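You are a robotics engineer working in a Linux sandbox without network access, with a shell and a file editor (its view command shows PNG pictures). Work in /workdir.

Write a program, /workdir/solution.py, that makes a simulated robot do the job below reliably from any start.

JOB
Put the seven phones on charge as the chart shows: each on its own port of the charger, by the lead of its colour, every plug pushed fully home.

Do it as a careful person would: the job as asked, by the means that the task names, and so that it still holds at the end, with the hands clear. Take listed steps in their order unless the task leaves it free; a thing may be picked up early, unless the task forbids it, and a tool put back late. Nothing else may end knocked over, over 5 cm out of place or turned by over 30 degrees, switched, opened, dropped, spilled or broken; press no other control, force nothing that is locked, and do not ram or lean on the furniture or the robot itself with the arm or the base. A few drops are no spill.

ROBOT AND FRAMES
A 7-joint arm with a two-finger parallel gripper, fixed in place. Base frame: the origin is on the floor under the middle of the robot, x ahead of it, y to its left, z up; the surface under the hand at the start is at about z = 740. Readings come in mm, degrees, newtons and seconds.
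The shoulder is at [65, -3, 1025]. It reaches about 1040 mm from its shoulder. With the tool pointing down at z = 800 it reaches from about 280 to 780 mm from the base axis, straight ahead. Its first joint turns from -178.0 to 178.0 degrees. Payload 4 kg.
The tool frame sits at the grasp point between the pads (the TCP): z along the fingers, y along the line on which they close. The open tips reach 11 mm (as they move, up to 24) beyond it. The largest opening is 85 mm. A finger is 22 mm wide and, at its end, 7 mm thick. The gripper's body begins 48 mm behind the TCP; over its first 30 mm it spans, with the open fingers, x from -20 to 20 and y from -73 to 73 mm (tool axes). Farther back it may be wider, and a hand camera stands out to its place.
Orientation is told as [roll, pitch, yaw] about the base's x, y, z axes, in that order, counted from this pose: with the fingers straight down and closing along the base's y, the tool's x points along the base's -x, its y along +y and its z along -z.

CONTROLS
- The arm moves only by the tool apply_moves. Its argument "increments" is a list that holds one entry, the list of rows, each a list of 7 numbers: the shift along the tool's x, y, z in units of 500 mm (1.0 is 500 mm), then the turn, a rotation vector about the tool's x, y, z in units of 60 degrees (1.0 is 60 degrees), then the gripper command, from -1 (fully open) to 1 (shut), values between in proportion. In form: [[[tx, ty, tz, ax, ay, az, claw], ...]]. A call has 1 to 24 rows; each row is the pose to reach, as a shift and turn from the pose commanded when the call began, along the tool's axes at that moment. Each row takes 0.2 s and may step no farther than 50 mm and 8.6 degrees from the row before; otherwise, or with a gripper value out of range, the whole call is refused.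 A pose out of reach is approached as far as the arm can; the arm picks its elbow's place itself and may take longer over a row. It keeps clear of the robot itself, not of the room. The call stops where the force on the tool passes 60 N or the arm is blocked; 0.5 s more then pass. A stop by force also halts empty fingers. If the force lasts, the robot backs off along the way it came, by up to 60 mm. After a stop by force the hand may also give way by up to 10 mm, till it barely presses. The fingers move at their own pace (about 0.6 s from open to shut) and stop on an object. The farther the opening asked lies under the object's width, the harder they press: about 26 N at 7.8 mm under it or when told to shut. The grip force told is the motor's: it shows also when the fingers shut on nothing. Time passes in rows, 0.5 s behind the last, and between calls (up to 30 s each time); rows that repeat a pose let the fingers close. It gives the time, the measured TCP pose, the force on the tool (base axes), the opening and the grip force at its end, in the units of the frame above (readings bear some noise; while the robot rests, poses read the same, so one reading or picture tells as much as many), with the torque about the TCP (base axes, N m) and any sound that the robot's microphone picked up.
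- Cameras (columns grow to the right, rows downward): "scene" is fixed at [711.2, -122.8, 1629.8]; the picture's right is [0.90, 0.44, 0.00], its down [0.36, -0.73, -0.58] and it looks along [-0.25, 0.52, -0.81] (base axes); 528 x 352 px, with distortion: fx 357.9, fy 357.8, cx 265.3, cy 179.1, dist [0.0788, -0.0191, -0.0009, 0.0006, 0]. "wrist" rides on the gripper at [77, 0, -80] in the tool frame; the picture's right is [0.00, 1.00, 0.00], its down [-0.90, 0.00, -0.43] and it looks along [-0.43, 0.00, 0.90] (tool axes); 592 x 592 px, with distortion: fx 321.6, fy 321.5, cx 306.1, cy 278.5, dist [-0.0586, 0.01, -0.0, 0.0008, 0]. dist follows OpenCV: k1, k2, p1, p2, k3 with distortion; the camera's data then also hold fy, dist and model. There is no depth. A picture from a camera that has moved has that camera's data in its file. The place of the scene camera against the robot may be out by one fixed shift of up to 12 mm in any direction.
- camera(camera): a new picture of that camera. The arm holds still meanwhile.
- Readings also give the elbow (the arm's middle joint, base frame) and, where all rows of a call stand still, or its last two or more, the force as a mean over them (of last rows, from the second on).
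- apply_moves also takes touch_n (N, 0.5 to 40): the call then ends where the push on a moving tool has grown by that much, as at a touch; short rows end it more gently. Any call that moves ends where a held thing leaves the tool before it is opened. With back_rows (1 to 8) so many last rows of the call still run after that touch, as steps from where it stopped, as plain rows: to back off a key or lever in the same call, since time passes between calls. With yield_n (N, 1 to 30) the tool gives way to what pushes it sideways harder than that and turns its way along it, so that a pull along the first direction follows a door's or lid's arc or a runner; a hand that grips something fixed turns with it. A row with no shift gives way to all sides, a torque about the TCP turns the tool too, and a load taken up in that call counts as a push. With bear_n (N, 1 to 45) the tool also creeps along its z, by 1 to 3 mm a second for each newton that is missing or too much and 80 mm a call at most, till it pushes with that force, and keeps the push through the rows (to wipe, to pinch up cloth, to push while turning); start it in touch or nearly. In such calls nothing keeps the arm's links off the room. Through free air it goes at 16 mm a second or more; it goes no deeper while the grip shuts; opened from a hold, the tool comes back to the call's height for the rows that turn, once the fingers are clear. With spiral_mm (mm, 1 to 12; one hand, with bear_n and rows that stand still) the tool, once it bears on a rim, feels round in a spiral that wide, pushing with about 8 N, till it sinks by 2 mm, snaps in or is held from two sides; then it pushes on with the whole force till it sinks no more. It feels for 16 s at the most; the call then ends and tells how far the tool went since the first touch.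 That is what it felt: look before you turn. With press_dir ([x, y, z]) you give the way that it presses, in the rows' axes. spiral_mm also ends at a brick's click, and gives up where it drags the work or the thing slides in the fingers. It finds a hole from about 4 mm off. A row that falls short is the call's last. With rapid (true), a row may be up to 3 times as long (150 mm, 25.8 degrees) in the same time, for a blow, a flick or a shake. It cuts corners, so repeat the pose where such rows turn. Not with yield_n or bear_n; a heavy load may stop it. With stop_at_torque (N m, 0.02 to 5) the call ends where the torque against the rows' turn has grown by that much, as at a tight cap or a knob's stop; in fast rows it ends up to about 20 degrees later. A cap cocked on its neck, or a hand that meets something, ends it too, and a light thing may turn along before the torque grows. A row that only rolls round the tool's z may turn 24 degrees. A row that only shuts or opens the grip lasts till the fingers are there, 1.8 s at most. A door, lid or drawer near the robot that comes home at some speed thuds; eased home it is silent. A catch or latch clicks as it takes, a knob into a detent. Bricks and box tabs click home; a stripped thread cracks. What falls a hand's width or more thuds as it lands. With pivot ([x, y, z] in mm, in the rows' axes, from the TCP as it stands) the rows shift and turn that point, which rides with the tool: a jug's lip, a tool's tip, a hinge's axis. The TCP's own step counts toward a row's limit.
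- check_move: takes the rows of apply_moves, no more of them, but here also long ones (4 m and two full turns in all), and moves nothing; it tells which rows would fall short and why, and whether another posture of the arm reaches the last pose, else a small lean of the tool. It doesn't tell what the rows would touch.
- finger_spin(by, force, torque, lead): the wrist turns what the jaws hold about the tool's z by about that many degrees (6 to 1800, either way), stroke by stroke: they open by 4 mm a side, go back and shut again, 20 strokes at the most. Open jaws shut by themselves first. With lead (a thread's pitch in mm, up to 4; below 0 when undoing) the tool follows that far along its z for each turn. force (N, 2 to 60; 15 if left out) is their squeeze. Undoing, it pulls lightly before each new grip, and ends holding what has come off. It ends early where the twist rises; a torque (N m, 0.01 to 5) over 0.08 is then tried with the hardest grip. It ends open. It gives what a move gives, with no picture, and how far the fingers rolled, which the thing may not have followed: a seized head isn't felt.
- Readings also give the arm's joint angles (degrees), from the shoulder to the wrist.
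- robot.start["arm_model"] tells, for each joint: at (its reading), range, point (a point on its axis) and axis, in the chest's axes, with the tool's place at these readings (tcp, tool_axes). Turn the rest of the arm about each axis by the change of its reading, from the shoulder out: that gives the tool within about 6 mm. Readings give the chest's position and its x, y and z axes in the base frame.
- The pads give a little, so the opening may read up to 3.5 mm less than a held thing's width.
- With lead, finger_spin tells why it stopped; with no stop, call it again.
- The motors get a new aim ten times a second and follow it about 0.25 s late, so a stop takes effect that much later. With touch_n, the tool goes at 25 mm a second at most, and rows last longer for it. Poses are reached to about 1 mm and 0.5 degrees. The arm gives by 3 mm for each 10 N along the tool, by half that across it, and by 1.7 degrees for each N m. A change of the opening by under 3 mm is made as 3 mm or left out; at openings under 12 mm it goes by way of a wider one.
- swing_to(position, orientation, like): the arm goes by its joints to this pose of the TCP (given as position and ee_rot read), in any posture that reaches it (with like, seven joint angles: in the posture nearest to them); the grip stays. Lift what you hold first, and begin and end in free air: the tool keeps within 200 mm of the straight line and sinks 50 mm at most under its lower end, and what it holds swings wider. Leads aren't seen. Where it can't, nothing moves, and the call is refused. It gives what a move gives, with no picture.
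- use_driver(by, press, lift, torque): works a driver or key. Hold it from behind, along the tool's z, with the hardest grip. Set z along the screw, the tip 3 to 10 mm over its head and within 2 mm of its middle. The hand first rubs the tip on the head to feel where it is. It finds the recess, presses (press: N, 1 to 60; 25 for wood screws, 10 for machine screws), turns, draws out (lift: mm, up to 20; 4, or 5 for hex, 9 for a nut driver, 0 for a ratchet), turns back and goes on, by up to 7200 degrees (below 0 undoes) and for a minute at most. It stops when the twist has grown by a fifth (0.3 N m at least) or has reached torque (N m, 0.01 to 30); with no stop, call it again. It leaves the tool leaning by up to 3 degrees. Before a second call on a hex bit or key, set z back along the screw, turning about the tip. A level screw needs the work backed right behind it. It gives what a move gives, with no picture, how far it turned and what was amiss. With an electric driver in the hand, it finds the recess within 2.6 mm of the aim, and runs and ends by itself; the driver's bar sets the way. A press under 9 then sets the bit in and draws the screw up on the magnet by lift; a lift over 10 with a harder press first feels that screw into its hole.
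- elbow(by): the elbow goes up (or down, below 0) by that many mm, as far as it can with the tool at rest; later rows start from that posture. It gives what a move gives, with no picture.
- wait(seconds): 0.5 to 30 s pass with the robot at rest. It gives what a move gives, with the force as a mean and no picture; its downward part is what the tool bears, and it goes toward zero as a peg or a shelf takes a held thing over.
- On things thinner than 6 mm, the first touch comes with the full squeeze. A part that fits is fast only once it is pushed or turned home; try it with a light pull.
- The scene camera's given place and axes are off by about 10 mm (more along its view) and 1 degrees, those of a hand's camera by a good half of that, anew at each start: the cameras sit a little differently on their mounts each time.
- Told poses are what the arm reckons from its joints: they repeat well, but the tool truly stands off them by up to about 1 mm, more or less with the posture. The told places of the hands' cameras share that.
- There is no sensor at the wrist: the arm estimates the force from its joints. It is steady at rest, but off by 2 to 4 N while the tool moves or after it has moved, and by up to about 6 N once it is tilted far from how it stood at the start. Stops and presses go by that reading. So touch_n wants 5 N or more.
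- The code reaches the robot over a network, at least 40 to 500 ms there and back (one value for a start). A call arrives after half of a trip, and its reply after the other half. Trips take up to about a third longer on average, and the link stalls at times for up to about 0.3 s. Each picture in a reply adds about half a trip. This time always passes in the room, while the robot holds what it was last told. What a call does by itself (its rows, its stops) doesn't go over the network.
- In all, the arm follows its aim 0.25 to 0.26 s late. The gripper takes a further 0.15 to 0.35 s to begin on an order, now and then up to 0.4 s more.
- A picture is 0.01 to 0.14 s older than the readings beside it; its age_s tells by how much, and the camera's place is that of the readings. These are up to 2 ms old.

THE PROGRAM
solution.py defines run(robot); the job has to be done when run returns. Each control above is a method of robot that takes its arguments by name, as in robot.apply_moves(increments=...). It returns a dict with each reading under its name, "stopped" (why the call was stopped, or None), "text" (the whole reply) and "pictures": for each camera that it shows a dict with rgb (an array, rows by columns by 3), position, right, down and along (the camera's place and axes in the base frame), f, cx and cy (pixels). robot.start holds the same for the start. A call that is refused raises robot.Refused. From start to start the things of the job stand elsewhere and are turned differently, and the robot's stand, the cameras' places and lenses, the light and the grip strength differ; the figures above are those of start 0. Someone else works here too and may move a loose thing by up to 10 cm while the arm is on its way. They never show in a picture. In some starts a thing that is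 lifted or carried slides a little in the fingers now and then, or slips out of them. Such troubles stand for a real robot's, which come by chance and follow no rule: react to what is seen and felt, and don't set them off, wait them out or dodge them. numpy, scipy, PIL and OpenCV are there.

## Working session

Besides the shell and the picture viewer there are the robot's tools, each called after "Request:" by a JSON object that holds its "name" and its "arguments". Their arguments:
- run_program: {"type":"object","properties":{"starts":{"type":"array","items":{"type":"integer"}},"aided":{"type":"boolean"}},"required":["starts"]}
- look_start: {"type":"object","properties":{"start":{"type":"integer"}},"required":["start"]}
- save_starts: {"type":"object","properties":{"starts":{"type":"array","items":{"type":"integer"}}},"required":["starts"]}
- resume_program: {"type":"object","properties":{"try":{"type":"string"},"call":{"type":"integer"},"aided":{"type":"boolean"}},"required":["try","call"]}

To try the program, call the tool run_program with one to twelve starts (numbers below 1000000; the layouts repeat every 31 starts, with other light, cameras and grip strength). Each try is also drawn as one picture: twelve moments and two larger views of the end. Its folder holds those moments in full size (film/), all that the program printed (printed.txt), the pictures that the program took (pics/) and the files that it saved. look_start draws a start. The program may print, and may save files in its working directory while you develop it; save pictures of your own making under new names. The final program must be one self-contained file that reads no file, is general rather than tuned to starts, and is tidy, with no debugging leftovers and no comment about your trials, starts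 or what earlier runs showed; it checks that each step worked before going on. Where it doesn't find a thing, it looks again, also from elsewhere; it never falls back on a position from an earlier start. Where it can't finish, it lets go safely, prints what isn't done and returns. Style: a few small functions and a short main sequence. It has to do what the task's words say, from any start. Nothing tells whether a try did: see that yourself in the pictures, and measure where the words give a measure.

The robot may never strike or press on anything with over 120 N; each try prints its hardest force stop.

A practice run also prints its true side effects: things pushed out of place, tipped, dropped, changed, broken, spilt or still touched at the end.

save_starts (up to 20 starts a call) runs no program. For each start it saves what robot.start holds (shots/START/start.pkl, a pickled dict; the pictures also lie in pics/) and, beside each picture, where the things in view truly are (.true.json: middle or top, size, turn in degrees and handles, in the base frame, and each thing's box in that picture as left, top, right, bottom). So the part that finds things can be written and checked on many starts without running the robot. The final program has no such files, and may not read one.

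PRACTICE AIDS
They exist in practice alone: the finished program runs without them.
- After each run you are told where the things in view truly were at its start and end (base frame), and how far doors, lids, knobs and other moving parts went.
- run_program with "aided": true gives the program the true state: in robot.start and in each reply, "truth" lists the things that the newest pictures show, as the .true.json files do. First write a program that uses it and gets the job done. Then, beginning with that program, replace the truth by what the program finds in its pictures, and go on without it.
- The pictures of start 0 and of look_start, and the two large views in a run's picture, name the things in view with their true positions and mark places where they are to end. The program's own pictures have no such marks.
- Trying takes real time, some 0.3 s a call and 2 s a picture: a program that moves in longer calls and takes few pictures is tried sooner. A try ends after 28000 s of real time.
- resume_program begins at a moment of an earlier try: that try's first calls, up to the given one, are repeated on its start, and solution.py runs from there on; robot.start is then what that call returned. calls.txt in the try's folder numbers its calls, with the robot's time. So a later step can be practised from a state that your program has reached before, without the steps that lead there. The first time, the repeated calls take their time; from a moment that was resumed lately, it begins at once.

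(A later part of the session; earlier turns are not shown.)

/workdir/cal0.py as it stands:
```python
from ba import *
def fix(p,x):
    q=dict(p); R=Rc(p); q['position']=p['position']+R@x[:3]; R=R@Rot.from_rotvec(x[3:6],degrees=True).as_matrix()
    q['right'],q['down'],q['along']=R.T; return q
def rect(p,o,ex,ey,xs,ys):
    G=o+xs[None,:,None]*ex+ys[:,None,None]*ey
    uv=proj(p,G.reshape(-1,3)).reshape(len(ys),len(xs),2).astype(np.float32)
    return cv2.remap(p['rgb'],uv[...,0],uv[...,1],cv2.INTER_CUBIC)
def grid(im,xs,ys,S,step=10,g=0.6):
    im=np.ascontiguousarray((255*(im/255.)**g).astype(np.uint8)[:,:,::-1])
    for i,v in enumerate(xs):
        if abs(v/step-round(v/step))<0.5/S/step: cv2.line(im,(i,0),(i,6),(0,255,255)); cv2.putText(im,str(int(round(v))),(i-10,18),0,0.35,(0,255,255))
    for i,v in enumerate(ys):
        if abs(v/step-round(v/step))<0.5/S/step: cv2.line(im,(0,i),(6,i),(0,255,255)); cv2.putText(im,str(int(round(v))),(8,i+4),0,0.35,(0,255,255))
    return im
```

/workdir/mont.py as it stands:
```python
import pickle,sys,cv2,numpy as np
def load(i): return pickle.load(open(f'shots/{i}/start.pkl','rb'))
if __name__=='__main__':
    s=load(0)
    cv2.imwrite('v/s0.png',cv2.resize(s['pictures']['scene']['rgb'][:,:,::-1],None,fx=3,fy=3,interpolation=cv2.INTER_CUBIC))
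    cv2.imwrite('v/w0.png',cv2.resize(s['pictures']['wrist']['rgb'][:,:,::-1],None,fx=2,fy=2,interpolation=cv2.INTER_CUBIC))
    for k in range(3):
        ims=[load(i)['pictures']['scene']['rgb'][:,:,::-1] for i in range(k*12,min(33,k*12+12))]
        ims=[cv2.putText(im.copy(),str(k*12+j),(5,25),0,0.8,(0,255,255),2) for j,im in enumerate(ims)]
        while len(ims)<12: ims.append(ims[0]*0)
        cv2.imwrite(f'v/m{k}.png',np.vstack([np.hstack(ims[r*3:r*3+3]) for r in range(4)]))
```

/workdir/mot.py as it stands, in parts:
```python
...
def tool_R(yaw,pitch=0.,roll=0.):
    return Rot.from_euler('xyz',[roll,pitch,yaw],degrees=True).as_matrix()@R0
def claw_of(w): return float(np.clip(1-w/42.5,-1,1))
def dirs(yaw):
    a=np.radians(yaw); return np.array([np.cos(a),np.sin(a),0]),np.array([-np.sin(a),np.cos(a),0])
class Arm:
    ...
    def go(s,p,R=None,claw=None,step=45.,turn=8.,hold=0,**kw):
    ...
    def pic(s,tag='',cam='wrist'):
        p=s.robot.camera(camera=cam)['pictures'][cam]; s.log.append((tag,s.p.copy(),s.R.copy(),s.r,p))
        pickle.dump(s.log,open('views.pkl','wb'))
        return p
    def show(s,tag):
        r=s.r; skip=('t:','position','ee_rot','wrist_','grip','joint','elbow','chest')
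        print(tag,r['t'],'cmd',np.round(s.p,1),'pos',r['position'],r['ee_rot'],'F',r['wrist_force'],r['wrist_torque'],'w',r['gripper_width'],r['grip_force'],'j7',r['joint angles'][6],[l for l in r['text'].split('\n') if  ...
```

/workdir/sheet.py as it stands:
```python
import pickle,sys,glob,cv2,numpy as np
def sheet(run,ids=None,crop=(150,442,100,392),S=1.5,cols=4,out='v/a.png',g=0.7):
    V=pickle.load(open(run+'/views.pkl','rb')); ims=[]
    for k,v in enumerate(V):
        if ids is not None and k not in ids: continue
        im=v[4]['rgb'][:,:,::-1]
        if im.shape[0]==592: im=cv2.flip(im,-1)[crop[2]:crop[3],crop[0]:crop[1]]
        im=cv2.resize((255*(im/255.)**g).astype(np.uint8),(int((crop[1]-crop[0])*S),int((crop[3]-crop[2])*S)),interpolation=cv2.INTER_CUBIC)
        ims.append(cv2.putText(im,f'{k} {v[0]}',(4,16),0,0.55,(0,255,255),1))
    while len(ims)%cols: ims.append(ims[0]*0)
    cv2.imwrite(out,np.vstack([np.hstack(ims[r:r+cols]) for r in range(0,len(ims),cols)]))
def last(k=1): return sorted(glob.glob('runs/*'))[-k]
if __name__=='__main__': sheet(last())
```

View /workdir/v/a.png

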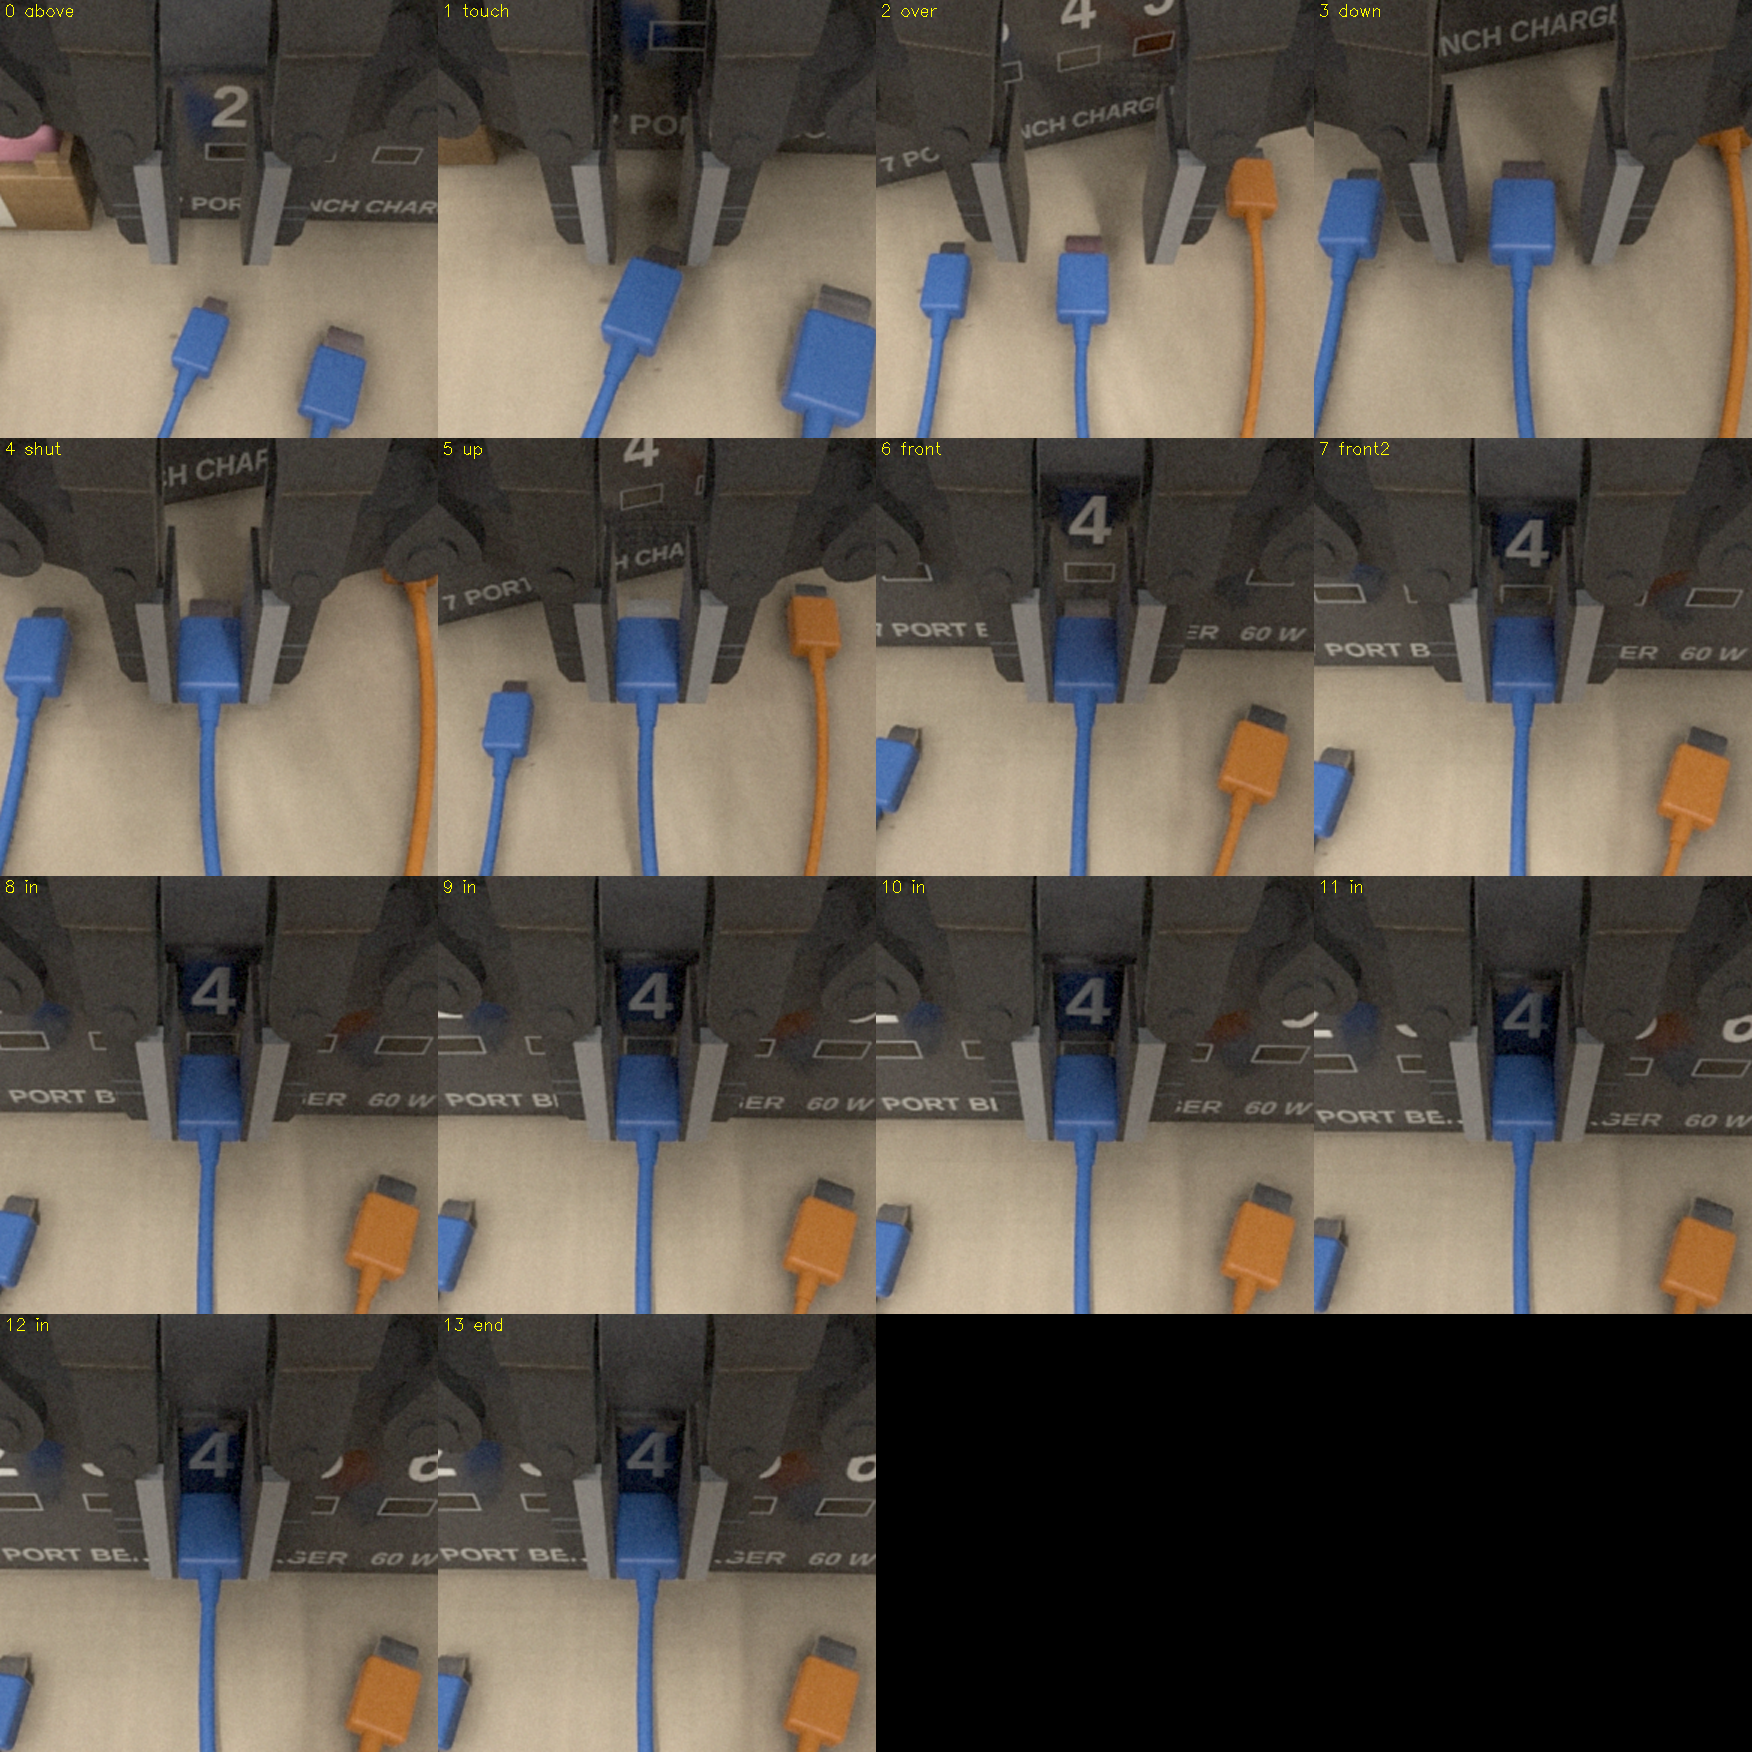

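```bash
cd /workdir; cat mot.py > solution.py; cat >> solution.py <<'E'
def run(robot):
    a=Arm(robot); yaw=45.; f,l=dirs(yaw)
    C=np.array([526.,447,740])+7.7*f-3.3*l
    def pick(c,y,w):
        d,_=dirs(y); c=np.array([*c,740.])-3*d
        a.go(c+75*Z,tool_R(y),claw=claw_of(w+12))
        a.go(c+25.5*Z,step=15)
        a.go(a.p,claw=1); a.show('shut')
        h=a.r['position'][2]-744.5
        a.go(c+60*Z); return h
    def loc(u,h):
        q=np.array(a.r['position'])-(C+u*l+(38+h)*Z); F=np.array(a.r['wrist_force'])
        return 'at %s F %s'%(np.round([q@f,q@l,q[2]],1),np.round([F@f,F@l,F[2]],1))
    def probe(u,h,x0,offs):
        for dy,dz in offs:
            T=C+(u+dy)*l+(38+h+dz)*Z
            a.go(T-(x0+5)*f,tool_R(yaw),step=20); s0=loc(u,h)
            a.go(T-(x0-9)*f,step=3,hold=1); print('probe',dy,dz,s0,'->',loc(u,h),a.r['ee_rot'],'snap' in a.r['text'])
            a.go(T-(x0+5)*f,step=5)
    def insert(u,h,x0,w):
        T=C+u*l+(38+h)*Z
        a.go(T-(x0+5)*f,tool_R(yaw),step=20); a.pic('front'); print(loc(u,h))
        for k in range(12):
            a.go(T-(x0-3*k)*f,step=3,hold=1); print('in',k,loc(u,h),a.r['ee_rot'],a.r['gripper_width'],'snap' in a.r['text'])
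            if 'snap' in a.r['text'] or -np.dot(a.r['wrist_force'],f)>28: break
        a.pic('in')
        p=np.array(a.r['position']); a.go(a.p+f*((p-a.p)@f),step=4); print('relax',loc(u,h))
        a.go(a.p,claw=claw_of(w+4)); a.show('open'); a.pic('open')
        a.go(a.p+30*Z,step=8); a.show('up')
    h=pick((473.2,416.1),26,16)
    a.go(C-40*f+(38+h)*Z,tool_R(yaw))
    probe(0,h,24,[(0,0),(1,0),(2,0),(3,0),(-2,0),(0,1),(0,2),(0,3),(0,-1),(0,-2),(0,-3)])
    insert(0,h,24,16)
    h=pick((539,381),23,16)
    a.go(C-40*f-27*l+(38+h+15)*Z,tool_R(yaw))
    insert(-27,h,24,16)
    h=pick((396,514),58,16)
    a.go(C-40*f+27*l+(38+h+15)*Z,tool_R(yaw))
    insert(27,h,24,16)
    a.go(C-40*f+130*Z); a.pic('all')
E
```

```text
(no output)
```

Request:
{"name": "run_program", "arguments": {"starts": [0]}}

```text
start 0: the program ran to its end; ended at 102 s after 86 calls; force stops 0; side effects: none; picture: runs/007_start0/film.png
truly, at the start (base frame, mm): white phone lead middle [73.0, 573.0, 742.0]; wide white plug middle [179.0, 594.0, 744.0], turned -67.0 degrees; small white plug middle [161.0, 634.0, 744.0], turned -67.0 degrees; red phone lead middle [186.0, 542.0, 742.0]; wide red plug middle [293.0, 548.0, 744.0], turned -75.0 degrees; small red plug middle [281.0, 590.0, 744.0], turned -75.0 degrees; yellow phone lead middle [324.0, 431.0, 742.0]; wide yellow plug middle [396.0, 514.0, 744.0], turned -32.0 degrees; round yellow plug middle [358.0, 534.0, 744.0], turned -30.0 degrees; blue phone lead middle [369.0, 388.0, 744.0]; wide blue plug middle [473.0, 416.0, 744.0], turned -64.0 degrees; small blue plug middle [452.0, 456.0, 744.0], turned -65.0 degrees; orange phone lead middle [450.0, 320.0, 742.0]; wide orange plug middle [539.0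, 381.0, 744.0], turned -67.0 degrees; small orange plug middle [556.0, 340.0, 744.0], turned -67.0 degrees; green phone lead middle [509.0, 182.0, 743.0]
truly, at the end (base frame, mm): white phone lead middle [73.0, 573.0, 742.0]; wide white plug middle [179.0, 594.0, 744.0], turned -67.0 degrees; small white plug middle [161.0, 634.0, 744.0], turned -67.0 degrees; red phone lead middle [186.0, 542.0, 742.0]; wide red plug middle [293.0, 548.0, 744.0], turned -75.0 degrees; small red plug middle [281.0, 590.0, 744.0], turned -75.0 degrees; yellow phone lead middle [374.0, 406.0, 743.0]; wide yellow plug middle [492.0, 457.0, 744.0], turned -54.0 degrees; round yellow plug middle [359.0, 535.0, 744.0], turned -10.0 degrees; blue phone lead middle [428.0, 366.0, 753.0]; wide blue plug middle [526.0, 441.0, 778.0], turned -45.0 degrees; small blue plug middle [456.0, 457.0, 744.0], turned -43.0 degrees; orange phone lead middle [454.0, 325.0, 742.0]; wide orange plug middle [536.0, 410.0, 744.0], turned -54.0 degrees; small orange plug middle [556.0, 340.0, 744.0], turned -67.0 degrees; green phone lead middle [509.0, 182.0, 743.0]
[-6.3  0.6  4. ] [0.0, 0.5, 45.0] 16.3 False
in 3 at [-19.4  -0.2   0.2] F [-11.2   0.1   4.9] [0.0, 0.8, 45.0] 16.3 False
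in 4 at [-18.4  -0.    0.3] F [-14.8  -0.6   6.5] [-0.1, 1.1, 45.0] 16.3 False
in 5 at [-14.1  -0.2   0.1] F [-12.9   0.1   5.4] [0.0, 0.9, 45.0] 16.3 True
relax at [-14.3  -0.1  -0.1] F [-3.1 -1.1  1.5]
open 62.7 cmd [523.8 440.2 799.3] pos [523.7, 440.5, 799.3] [-0.1, 0.1, 44.9] F [-1.1, -1.0, -0.3] [0.27, -0.26, -0.05] w 19.5 0.0 j7 170.6 ['mean force: [-1.13, -1.51, 0.19]']
up 64.4 cmd [523.8 440.2 829.3] pos [523.7, 440.4, 829.8] [-0.1, 0.1, 45.0] F [-0.9, 0.1, 0.8] [-0.13, -0.08, 0.08] w 19.5 0.0 j7 171.0 []
shut 68.6 cmd [536.2 379.8 765.5] pos [535.6, 380.0, 765.1] [0.1, 0.1, 22.9] F [-0.9, -0.4, 0.6] [0.16, -0.07, 0.16] w 16.3 26.3 j7 154.3 ['mean force: [-0.84, -0.38, 0.65]']
at [-30.8   0.   -0.5] F [-5.   0.1  1.5]
in 0 at [-30.3  -0.5  -1.4] F [-12.8  -0.4   3.4] [0.0, 0.9, 45.1] 16.3 False
in 1 at [-30.   -0.8  -1.7] F [-17.5   0.1   4.4] [0.2, 1.3, 45.7] 16.3 False
in 2 at [-29.8  -1.1  -2.8] F [-23.8   0.4   6.1] [0.2, 1.7, 45.9] 16.3 False
in 3 at [-29.5  -1.3  -2.8] F [-28.4  -0.1   6.5] [0.3, 2.2, 46.1] 16.3 False
relax at [-30.8   0.   -1.1] F [-2.  -0.4 -0.5]
open 80.3 cmd [532.  410.1 798.6] pos [531.0, 409.2, 797.7] [0.1, 0.5, 45.2] F [-2.1, -3.1, -0.1] [0.02, -0.09, 0.07] w 19.5 0.1 j7 172.1 ['mean force: [-1.72, -2.82, -0.19]']
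up 82.0 cmd [532.  410.1 828.6] pos [531.3, 410.2, 828.8] [0.1, 0.2, 45.2] F [-1.6, 0.2, 0.3] [0.2, -0.27, 0.0] w 19.5 0.0 j7 172.4 []
shut 86.3 cmd [394.4 511.5 765.5] pos [393.9, 511.6, 765.6] [0.0, -0.2, 57.8] F [-1.2, 1.6, 1.5] [-0.2, -0.1, 0.0] w 16.6 25.8 j7 165.2 ['mean force: [-1.21, 1.58, 1.39]']
at [-30.4   0.6  -0.9] F [-2.8  0.6  0.4]
in 0 at [-30.    1.3  -1.3] F [-12.9   0.6   3.3] [0.1, 0.8, 44.8] 16.6 False
in 1 at [-29.8   1.3  -1.8] F [-18.1   1.1   4.2] [0.0, 1.2, 44.7] 16.6 False
in 2 at [-29.5   1.5  -2.3] F [-22.5   0.8   5.6] [0.0, 1.6, 44.5] 16.6 False
in 3 at [-29.2   1.6  -2.7] F [-27.7   0.8   5.8] [-0.1, 2.0, 44.4] 16.6 False
in 4 at [-29.1   1.5  -2.9] F [-29.6   1.8   6.3] [-0.1, 2.5, 44.4] 16.3 False
relax at [-30.5   0.8  -1.2] F [-3.1  0.4 -0.5]
open 99.2 cmd [494.1 448.6 799.1] pos [492.2, 448.3, 798.7] [0.0, 0.1, 45.0] F [-4.1, -1.3, 0.2] [0.05, -0.19, 0.09] w 19.2 0.1 j7 166.2 ['mean force: [-3.48, -1.23, -0.02]']
up 100.9 cmd [494.1 448.6 829.1] pos [493.8, 449.0, 829.8] [0.0, -0.1, 45.0] F [-1.3, 1.1, 0.0] [-0.05, -0.21, 0.02] w 19.5 0.0 j7 166.7 []
```

```bash
cd /workdir; cat $(ls -d runs/* | tail -1)/printed.txt; python3 sheet.py
```

```text
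shut 5.1 cmd [470.5 414.8 765.5] pos [469.8, 415.0, 765.8] [0.0, -0.1, 26.1] F [-0.4, -0.6, 1.1] [0.23, -0.14, -0.05] w 16.3 26.3 j7 156.5 ['mean force: [-0.42, -0.64, 0.94]']
probe 0 0 at [-28.8   0.4   0.3] F [-1.6 -0.3  0.7] -> at [-19.7  -0.1  -0.4] F [-11.4   0.6   2.1] [0.0, 0.8, 45.0] False
probe 1 0 at [-28.8   1.2  -0.3] F [ 0.6 -0.5  0.4] -> at [-19.5  -0.   -0.1] F [-11.1  -0.5   2.4] [-0.1, 0.9, 45.0] False
probe 2 0 at [-28.3   2.7   0.9] F [-0.   1.  -0.3] -> at [-23.3   2.   -0.7] F [-18.2   0.4   6. ] [0.0, 1.3, 45.2] False
probe 3 0 at [-28.9   3.4   0.1] F [ 0.  -0.3  1.1] -> at [-23.2   2.9  -0.4] F [-18.2  -0.8   5. ] [0.0, 1.3, 45.1] False
probe -2 0 at [-28.8  -2.1   0.8] F [ 1.1  1.5 -1.1] -> at [-19.9  -0.5  -0.5] F [-10.4   1.1   2.1] [0.1, 0.9, 45.1] False
probe 0 1 at [-29.1   0.8   1.5] F [ 0.2  1.6 -0.4] -> at [-19.5  -0.   -0.2] F [-10.5   1.6   3. ] [0.0, 0.9, 45.0] False
probe 0 2 at [-29.    0.3   2.1] F [1.4 0.7 1.6] -> at [-19.7   0.    0.4] F [-9.7 -0.4  0.5] [0.0, 0.9, 45.0] False
probe 0 3 at [-28.9  -0.1   3. ] F [ 0.1 -0.5  0. ] -> at [-19.7  -0.2   1. ] F [-10.5   0.6   1.1] [0.0, 1.0, 45.0] False
probe 0 -1 at [-29.   -0.   -0.9] F [-0.4  0.3  1.2] -> at [-22.    0.3  -0.7] F [-17.3  -0.4   5.3] [0.0, 1.2, 45.1] False
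probe 0 -2 at [-29.1   0.5  -2.4] F [-0.3  0.6  1. ] -> at [-22.3  -0.   -1.4] F [-16.6  -0.1   6.5] [-0.1, 1.2, 45.0] False
probe 0 -3 at [-29.1   0.5  -3.2] F [ 0.1 -0.1  0.6] -> at [-23.   -0.1  -3.4] F [-17.7  -0.5   5. ] [0.0, 1.4, 45.1] False
at [-29.2   0.   -0.5] F [-0.3  1.6 -0.5]
in 0 at [-23.5   0.2   0.1] F [-1.3  1.8  2.2] [0.0, 0.1, 45.0] 16.3 False
in 1 at [-22.2   0.1   0.3] F [-4.3  0.6  3.2] [0.0, 0.3, 45.0] 16.3 False
in 2 at [-21.2   0.1   0. ] F [-6.3  0.6  4. ] [0.0, 0.5, 45.0] 16.3 False
in 3 at [-19.4  -0.2   0.2] F [-11.2   0.1   4.9] [0.0, 0.8, 45.0] 16.3 False
in 4 at [-18.4  -0.    0.3] F [-14.8  -0.6   6.5] [-0.1, 1.1, 45.0] 16.3 False
in 5 at [-14.1  -0.2   0.1] F [-12.9   0.1   5.4] [0.0, 0.9, 45.0] 16.3 True
relax at [-14.3  -0.1  -0.1] F [-3.1 -1.1  1.5]
open 62.7 cmd [523.8 440.2 799.3] pos [523.7, 440.5, 799.3] [-0.1, 0.1, 44.9] F [-1.1, -1.0, -0.3] [0.27, -0.26, -0.05] w 19.5 0.0 j7 170.6 ['mean force: [-1.13, -1.51, 0.19]']
up 64.4 cmd [523.8 440.2 829.3] pos [523.7, 440.4, 829.8] [-0.1, 0.1, 45.0] F [-0.9, 0.1, 0.8] [-0.13, -0.08, 0.08] w 19.5 0.0 j7 171.0 []
shut 68.6 cmd [536.2 379.8 765.5] pos [535.6, 380.0, 765.1] [0.1, 0.1, 22.9] F [-0.9, -0.4, 0.6] [0.16, -0.07, 0.16] w 16.3 26.3 j7 154.3 ['mean force: [-0.84, -0.38, 0.65]']
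at [-30.8   0.   -0.5] F [-5.   0.1  1.5]
in 0 at [-30.3  -0.5  -1.4] F [-12.8  -0.4   3.4] [0.0, 0.9, 45.1] 16.3 False
in 1 at [-30.   -0.8  -1.7] F [-17.5   0.1   4.4] [0.2, 1.3, 45.7] 16.3 False
in 2 at [-29.8  -1.1  -2.8] F [-23.8   0.4   6.1] [0.2, 1.7, 45.9] 16.3 False
in 3 at [-29.5  -1.3  -2.8] F [-28.4  -0.1   6.5] [0.3, 2.2, 46.1] 16.3 False
relax at [-30.8   0.   -1.1] F [-2.  -0.4 -0.5]
open 80.3 cmd [532.  410.1 798.6] pos [531.0, 409.2, 797.7] [0.1, 0.5, 45.2] F [-2.1, -3.1, -0.1] [0.02, -0.09, 0.07] w 19.5 0.1 j7 172.1 ['mean force: [-1.72, -2.82, -0.19]']
up 82.0 cmd [532.  410.1 828.6] pos [531.3, 410.2, 828.8] [0.1, 0.2, 45.2] F [-1.6, 0.2, 0.3] [0.2, -0.27, 0.0] w 19.5 0.0 j7 172.4 []
shut 86.3 cmd [394.4 511.5 765.5] pos [393.9, 511.6, 765.6] [0.0, -0.2, 57.8] F [-1.2, 1.6, 1.5] [-0.2, -0.1, 0.0] w 16.6 25.8 j7 165.2 ['mean force: [-1.21, 1.58, 1.39]']
at [-30.4   0.6  -0.9] F [-2.8  0.6  0.4]
in 0 at [-30.    1.3  -1.3] F [-12.9   0.6   3.3] [0.1, 0.8, 44.8] 16.6 False
in 1 at [-29.8   1.3  -1.8] F [-18.1   1.1   4.2] [0.0, 1.2, 44.7] 16.6 False
in 2 at [-29.5   1.5  -2.3] F [-22.5   0.8   5.6] [0.0, 1.6, 44.5] 16.6 False
in 3 at [-29.2   1.6  -2.7] F [-27.7   0.8   5.8] [-0.1, 2.0, 44.4] 16.6 False
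in 4 at [-29.1   1.5  -2.9] F [-29.6   1.8   6.3] [-0.1, 2.5, 44.4] 16.3 False
relax at [-30.5   0.8  -1.2] F [-3.1  0.4 -0.5]
open 99.2 cmd [494.1 448.6 799.1] pos [492.2, 448.3, 798.7] [0.0, 0.1, 45.0] F [-4.1, -1.3, 0.2] [0.05, -0.19, 0.09] w 19.2 0.1 j7 166.2 ['mean force: [-3.48, -1.23, -0.02]']
up 100.9 cmd [494.1 448.6 829.1] pos [493.8, 449.0, 829.8] [0.0, -0.1, 45.0] F [-1.3, 1.1, 0.0] [-0.05, -0.21, 0.02] w 19.5 0.0 j7 166.7 []
```

View /workdir/v/a.png

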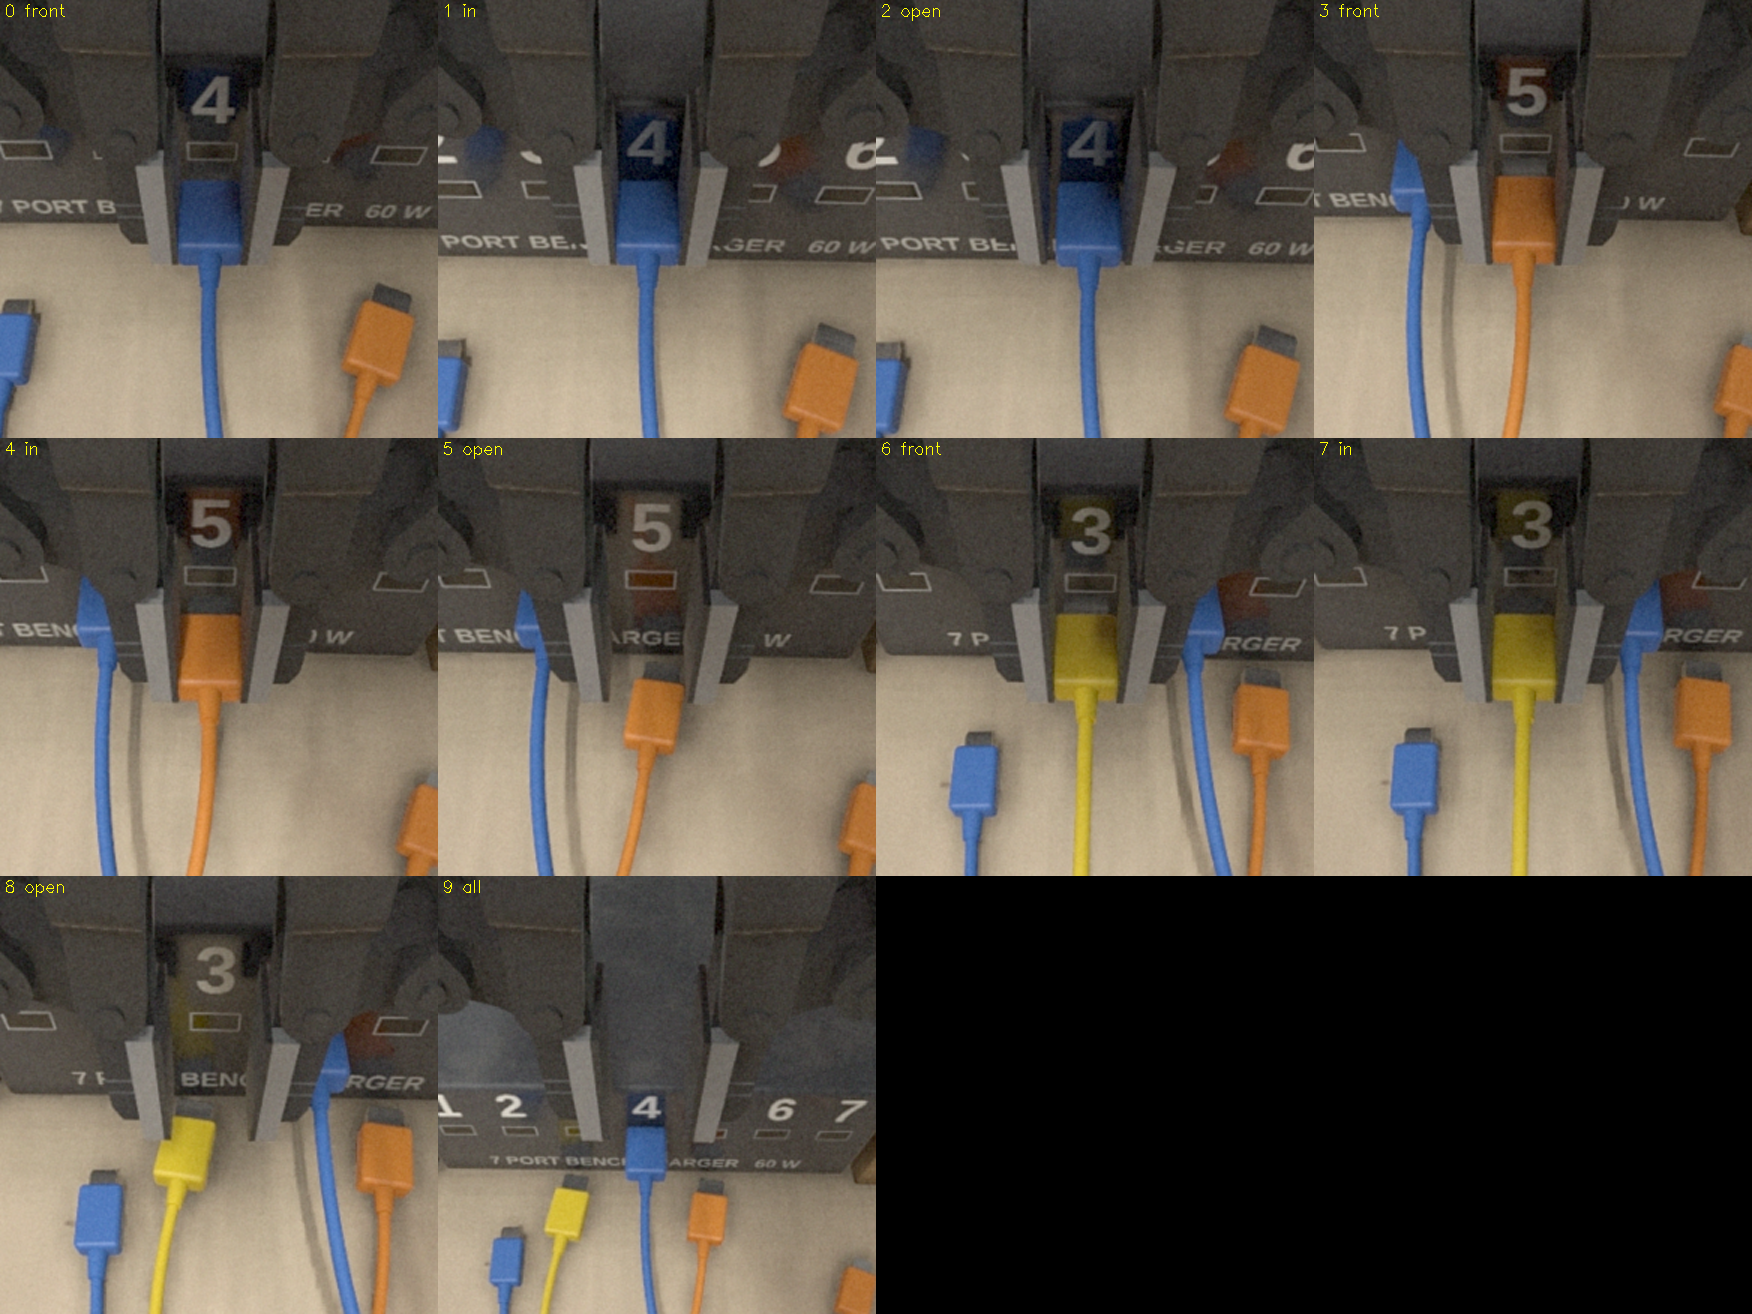

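```bash
cd /workdir; cat runs/007_start0/calls.txt | sed -n 38,52p; cat mot.py > solution.py; cat >> solution.py <<'E'
def run(robot):
    a=Arm(robot); yaw=45.; f,l=dirs(yaw)
    C=np.array([526.,447,740])+7.7*f-3.3*l
    a.claw=claw_of(16)
    def loc():
        q=np.array(a.r['position'])-C; F=np.array(a.r['wrist_force'])
        return 'at %s F %s w %s'%(np.round([q@f,q@l,q[2]-42.5],1),np.round([F@f,F@l,F[2]],1),a.r['gripper_width'])
    for x,y in [(-14,-20),(-14,-24),(-14,-25.5),(-14,-27),(-14,-28),(-14,-29),(-14,-30),(-14,-31),(-24,-27),(-27,-27),(-29,-27),(-31,-27),(-14,27),(-14,29)]:
        a.go(C+x*f+y*l+(42.5+29)*Z,tool_R(yaw))
        a.go(C+x*f+y*l+(42.5+8)*Z,step=2,touch_n=5); print(x,y,loc(),a.r['stopped'])
        a.go(C+x*f+y*l+(42.5+29)*Z,tool_R(yaw))
    a.pic()
E
```

```text
38 51.4 s apply_moves
39 52.2 s apply_moves
40 52.4 s camera
41 53.8 s apply_moves
42 55.0 s apply_moves
43 56.3 s apply_moves
44 57.5 s apply_moves
45 58.6 s apply_moves
46 59.7 s apply_moves
47 60.1 s camera
48 61.2 s apply_moves
49 62.7 s apply_moves
50 62.9 s camera
51 64.4 s apply_moves
52 65.7 s apply_moves
```

Request:
{"name": "resume_program", "arguments": {"try": "007_start0", "call": 51}}

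```text
start 0: the program ran to its end; ended at 128 s after 43 calls; force stops 0; side effects: none; picture: runs/008_start0/film.png
truly, at the start (base frame, mm): white phone lead middle [73.0, 573.0, 742.0]; wide white plug middle [179.0, 594.0, 744.0], turned -67.0 degrees; small white plug middle [161.0, 634.0, 744.0], turned -67.0 degrees; red phone lead middle [186.0, 542.0, 742.0]; wide red plug middle [293.0, 548.0, 744.0], turned -75.0 degrees; small red plug middle [281.0, 590.0, 744.0], turned -75.0 degrees; yellow phone lead middle [324.0, 431.0, 742.0]; wide yellow plug middle [396.0, 514.0, 744.0], turned -32.0 degrees; round yellow plug middle [358.0, 534.0, 744.0], turned -30.0 degrees; blue phone lead middle [369.0, 388.0, 744.0]; wide blue plug middle [473.0, 416.0, 744.0], turned -64.0 degrees; small blue plug middle [452.0, 456.0, 744.0], turned -65.0 degrees; orange phone lead middle [450.0, 320.0, 742.0]; wide orange plug middle [539.0, 381.0, 744.0], turned -67.0 degrees; small orange plug middle [556.0, 340.0, 744.0], turned -67.0 degrees; green phone lead middle [509.0, 182.0, 743.0]
truly, at the end (base frame, mm): white phone lead middle [73.0, 573.0, 742.0]; wide white plug middle [179.0, 594.0, 744.0], turned -67.0 degrees; small white plug middle [161.0, 634.0, 744.0], turned -67.0 degrees; red phone lead middle [186.0, 542.0, 742.0]; wide red plug middle [293.0, 548.0, 744.0], turned -75.0 degrees; small red plug middle [281.0, 590.0, 744.0], turned -75.0 degrees; yellow phone lead middle [324.0, 431.0, 742.0]; wide yellow plug middle [396.0, 514.0, 744.0], turned -31.0 degrees; round yellow plug middle [358.0, 534.0, 744.0], turned -30.0 degrees; blue phone lead middle [427.0, 367.0, 750.0]; wide blue plug middle [525.0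, 440.0, 776.0], turned -45.0 degrees; small blue plug middle [456.0, 457.0, 744.0], turned -44.0 degrees; orange phone lead middle [450.0, 320.0, 742.0]; wide orange plug middle [539.0, 381.0, 744.0], turned -67.0 degrees; small orange plug middle [556.0, 340.0, 744.0], turned -67.0 degrees; green phone lead middle [509.0, 182.0, 743.0]
-14 -20 at [-14.3 -20.2  22.9] F [-1.3  0.1  2. ] w 15.7 stopped in row 6: the force on the tool changed by as much as was asked; the commanded pose now lies on the row's line, as far along as the tool got
-14 -24 at [-14.  -23.6  16.8] F [-1.6  0.9  2.1] w 15.7 stopped in row 9: the force on the tool changed by as much as was asked; the commanded pose now lies on the row's line, as far along as the tool got
-14 -25.5 at [-14.  -25.8  16.6] F [0.1 0.4 2.3] w 15.7 stopped in row 9: the force on the tool changed by as much as was asked; the commanded pose now lies on the row's line, as far along as the tool got
-14 -27 at [-13.7 -26.8  16.6] F [ 0.2 -0.1  2.7] w 15.7 stopped in row 9: the force on the tool changed by as much as was asked; the commanded pose now lies on the row's line, as far along as the tool got
-14 -28 at [-14.3 -28.2  15.9] F [-1.  -0.4  1.1] w 15.7 stopped in row 10: the force on the tool changed by as much as was asked; the commanded pose now lies on the row's line, as far along as the tool got
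-14 -29 at [-13.9 -29.7   8.5] F [ 0.1 -1.2  2.5] w 15.4 None
-14 -30 at [-14.1 -30.    8. ] F [-1.1 -0.2  0.7] w 15.7 None
-14 -31 at [-14.4 -31.    8. ] F [-0.4  0.8  0. ] w 15.7 None
-24 -27 at [-24.  -28.   11.5] F [-0.5 -2.9  1.7] w 15.4 stopped in row 11: the force on the tool changed by as much as was asked; the commanded pose now lies on the row's line, as far along as the tool got
-27 -27 at [-27.7 -26.3  13.5] F [-0.2 -0.1  1.7] w 15.7 stopped in row 11: the force on the tool changed by as much as was asked; the commanded pose now lies on the row's line, as far along as the tool got
-29 -27 at [-27.9 -27.    7.4] F [-1.3 -1.1  2. ] w 15.4 None
-31 -27 at [-30.1 -26.3   7.6] F [-1.1 -0.1  0.9] w 15.7 None
-14 27 at [-13.7  28.   16.3] F [-0.   0.3  2.3] w 15.7 stopped in row 9: the force on the tool changed by as much as was asked; the commanded pose now lies on the row's line, as far along as the tool got
-14 29 at [-14.2  28.9   8.2] F [0.1 0.1 1.4] w 15.7 None
```

```bash
cd /workdir; cat $(ls -d runs/* | tail -1)/printed.txt
```

```text
-14 -20 at [-14.3 -20.2  22.9] F [-1.3  0.1  2. ] w 15.7 stopped in row 6: the force on the tool changed by as much as was asked; the commanded pose now lies on the row's line, as far along as the tool got
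-14 -24 at [-14.  -23.6  16.8] F [-1.6  0.9  2.1] w 15.7 stopped in row 9: the force on the tool changed by as much as was asked; the commanded pose now lies on the row's line, as far along as the tool got
-14 -25.5 at [-14.  -25.8  16.6] F [0.1 0.4 2.3] w 15.7 stopped in row 9: the force on the tool changed by as much as was asked; the commanded pose now lies on the row's line, as far along as the tool got
-14 -27 at [-13.7 -26.8  16.6] F [ 0.2 -0.1  2.7] w 15.7 stopped in row 9: the force on the tool changed by as much as was asked; the commanded pose now lies on the row's line, as far along as the tool got
-14 -28 at [-14.3 -28.2  15.9] F [-1.  -0.4  1.1] w 15.7 stopped in row 10: the force on the tool changed by as much as was asked; the commanded pose now lies on the row's line, as far along as the tool got
-14 -29 at [-13.9 -29.7   8.5] F [ 0.1 -1.2  2.5] w 15.4 None
-14 -30 at [-14.1 -30.    8. ] F [-1.1 -0.2  0.7] w 15.7 None
-14 -31 at [-14.4 -31.    8. ] F [-0.4  0.8  0. ] w 15.7 None
-24 -27 at [-24.  -28.   11.5] F [-0.5 -2.9  1.7] w 15.4 stopped in row 11: the force on the tool changed by as much as was asked; the commanded pose now lies on the row's line, as far along as the tool got
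-27 -27 at [-27.7 -26.3  13.5] F [-0.2 -0.1  1.7] w 15.7 stopped in row 11: the force on the tool changed by as much as was asked; the commanded pose now lies on the row's line, as far along as the tool got
-29 -27 at [-27.9 -27.    7.4] F [-1.3 -1.1  2. ] w 15.4 None
-31 -27 at [-30.1 -26.3   7.6] F [-1.1 -0.1  0.9] w 15.7 None
-14 27 at [-13.7  28.   16.3] F [-0.   0.3  2.3] w 15.7 stopped in row 9: the force on the tool changed by as much as was asked; the commanded pose now lies on the row's line, as far along as the tool got
-14 29 at [-14.2  28.9   8.2] F [0.1 0.1 1.4] w 15.7 None
```

```bash
cd /workdir; python3 - <<'E'
import json,numpy as np
def th(i): return {t['name']:t for t in json.load(open(f'shots/{i}/pics/000_scene.true.json'))['things']}
for a,b in((0,31),(1,32)):
    A,B=th(a),th(b)
    for n in A:
        if 'plug' in n: print(a,b,n,A[n]['centre'],A[n]['yaw'],B[n]['centre'],B[n]['yaw'])
for i in range(31):
    A=th(i); o=[]
    for n in A:
        if 'plug' in n:
            c=np.array(A[n]['centre'][:2])-[60,0]; d=np.hypot(*c)
            if d>690: o.append((n,round(d),round(A[n]['yaw']+90-np.degrees(np.arctan2(c[1],c[0])))))
    print(i,o,[(n,A[n]['tilt'],A[n]['foot_top_z']) for n in A if 'plug' in n and A[n]['foot_top_z'][1]>750])
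E
```

```text
0 31 wide white plug [179.0, 594.0, 744.0] -67.0 [179.0, 594.0, 744.0] -67.0
0 31 small white plug [161.0, 634.0, 744.0] -67.0 [161.0, 634.0, 744.0] -67.0
0 31 wide red plug [293.0, 548.0, 744.0] -75.0 [293.0, 548.0, 744.0] -75.0
0 31 small red plug [281.0, 590.0, 744.0] -75.0 [281.0, 590.0, 744.0] -75.0
0 31 wide yellow plug [396.0, 514.0, 744.0] -32.0 [396.0, 514.0, 744.0] -32.0
0 31 round yellow plug [358.0, 534.0, 744.0] -30.0 [358.0, 534.0, 744.0] -30.0
0 31 wide blue plug [473.0, 416.0, 744.0] -64.0 [473.0, 416.0, 744.0] -64.0
0 31 small blue plug [452.0, 456.0, 744.0] -65.0 [452.0, 456.0, 744.0] -65.0
0 31 wide orange plug [539.0, 381.0, 744.0] -67.0 [539.0, 381.0, 744.0] -67.0
0 31 small orange plug [556.0, 340.0, 744.0] -67.0 [555.0, 340.0, 744.0] -67.0
1 32 wide white plug [107.0, 630.0, 745.0] -35.0 [107.0, 630.0, 745.0] -35.0
1 32 small white plug [69.0, 651.0, 744.0] -31.0 [69.0, 651.0, 744.0] -31.0
1 32 wide red plug [173.0, 561.0, 744.0] -66.0 [173.0, 561.0, 744.0] -66.0
1 32 small red plug [156.0, 602.0, 744.0] -68.0 [156.0, 602.0, 744.0] -68.0
1 32 wide yellow plug [242.0, 372.0, 744.0] -76.0 [242.0, 372.0, 744.0] -76.0
1 32 round yellow plug [235.0, 416.0, 744.0] -77.0 [235.0, 416.0, 744.0] -77.0
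1 32 wide blue plug [329.0, 400.0, 744.0] -64.0 [329.0, 400.0, 744.0] -64.0
1 32 small blue plug [309.0, 439.0, 744.0] -63.0 [309.0, 439.0, 744.0] -63.0
1 32 wide orange plug [407.0, 302.0, 744.0] -60.0 [407.0, 302.0, 744.0] -60.0
1 32 small orange plug [428.0, 264.0, 744.0] -60.0 [428.0, 264.0, 744.0] -60.0
0 [] []
1 [] []
2 [('wide white plug', 781, -72), ('small white plug', 824, -73)] []
3 [] []
4 [] []
5 [('wide white plug', 731, -41), ('small white plug', 761, -44)] []
6 [('small white plug', 692, -59)] []
7 [('wide white plug', 718, -41), ('small white plug', 748, -43)] []
8 [('small white plug', 702, -53)] []
9 [('wide white plug', 704, -74), ('small white plug', 747, -74)] [('wide orange plug', 90, [740.0, 752.0])]
10 [('small white plug', 721, -57)] []
11 [] [('small orange plug', 90, [744.0, 753.0])]
12 [('wide white plug', 701, -1), ('small white plug', 703, -5)] []
13 [('wide white plug', 694, -41), ('small white plug', 723, -43)] []
14 [] []
15 [('wide white plug', 691, -27), ('small white plug', 713, -30)] [('round yellow plug', 90, [743.0, 753.0])]
16 [] []
17 [('small white plug', 714, -72)] []
18 [('wide white plug', 757, -51), ('small white plug', 792, -53)] []
19 [] []
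20 [('wide white plug', 764, -78), ('small white plug', 808, -79)] []
21 [] []
22 [] []
23 [('wide white plug', 705, -72), ('small white plug', 747, -73), ('small red plug', 702, -20)] []
24 [('wide white plug', 776, -53), ('small white plug', 811, -55)] []
25 [('wide white plug', 723, -53), ('small white plug', 759, -55)] [('small blue plug', 87, [740.0, 751.0])]
26 [('wide white plug', 694, -19), ('small white plug', 710, -23)] []
27 [] []
28 [] []
29 [('wide white plug', 691, -39), ('small white plug', 720, -41)] []
30 [('small white plug', 705, -41)] []
```

```bash
cd /workdir; python3 - <<'E'
from cal0 import *
from mont import load
x,P,X=pickle.load(open('cal0.pkl','rb'))
f,l=dirs(45); C=np.array([526.,447,740])+7.7*f-3.3*l
w=fix(load(0)['pictures']['wrist'],x)
S=2
xs=np.arange(450,-400,-1/S); ys=np.arange(220,-40,-1/S)
cv2.imwrite('v/a.png',np.vstack([grid(rect(p,C+z*Z,l,f,xs,ys),xs,ys,S,20) for p,z in((P[15],47),(P[0],47),(P[0],68))]))
E
```

```text
(no output)
```

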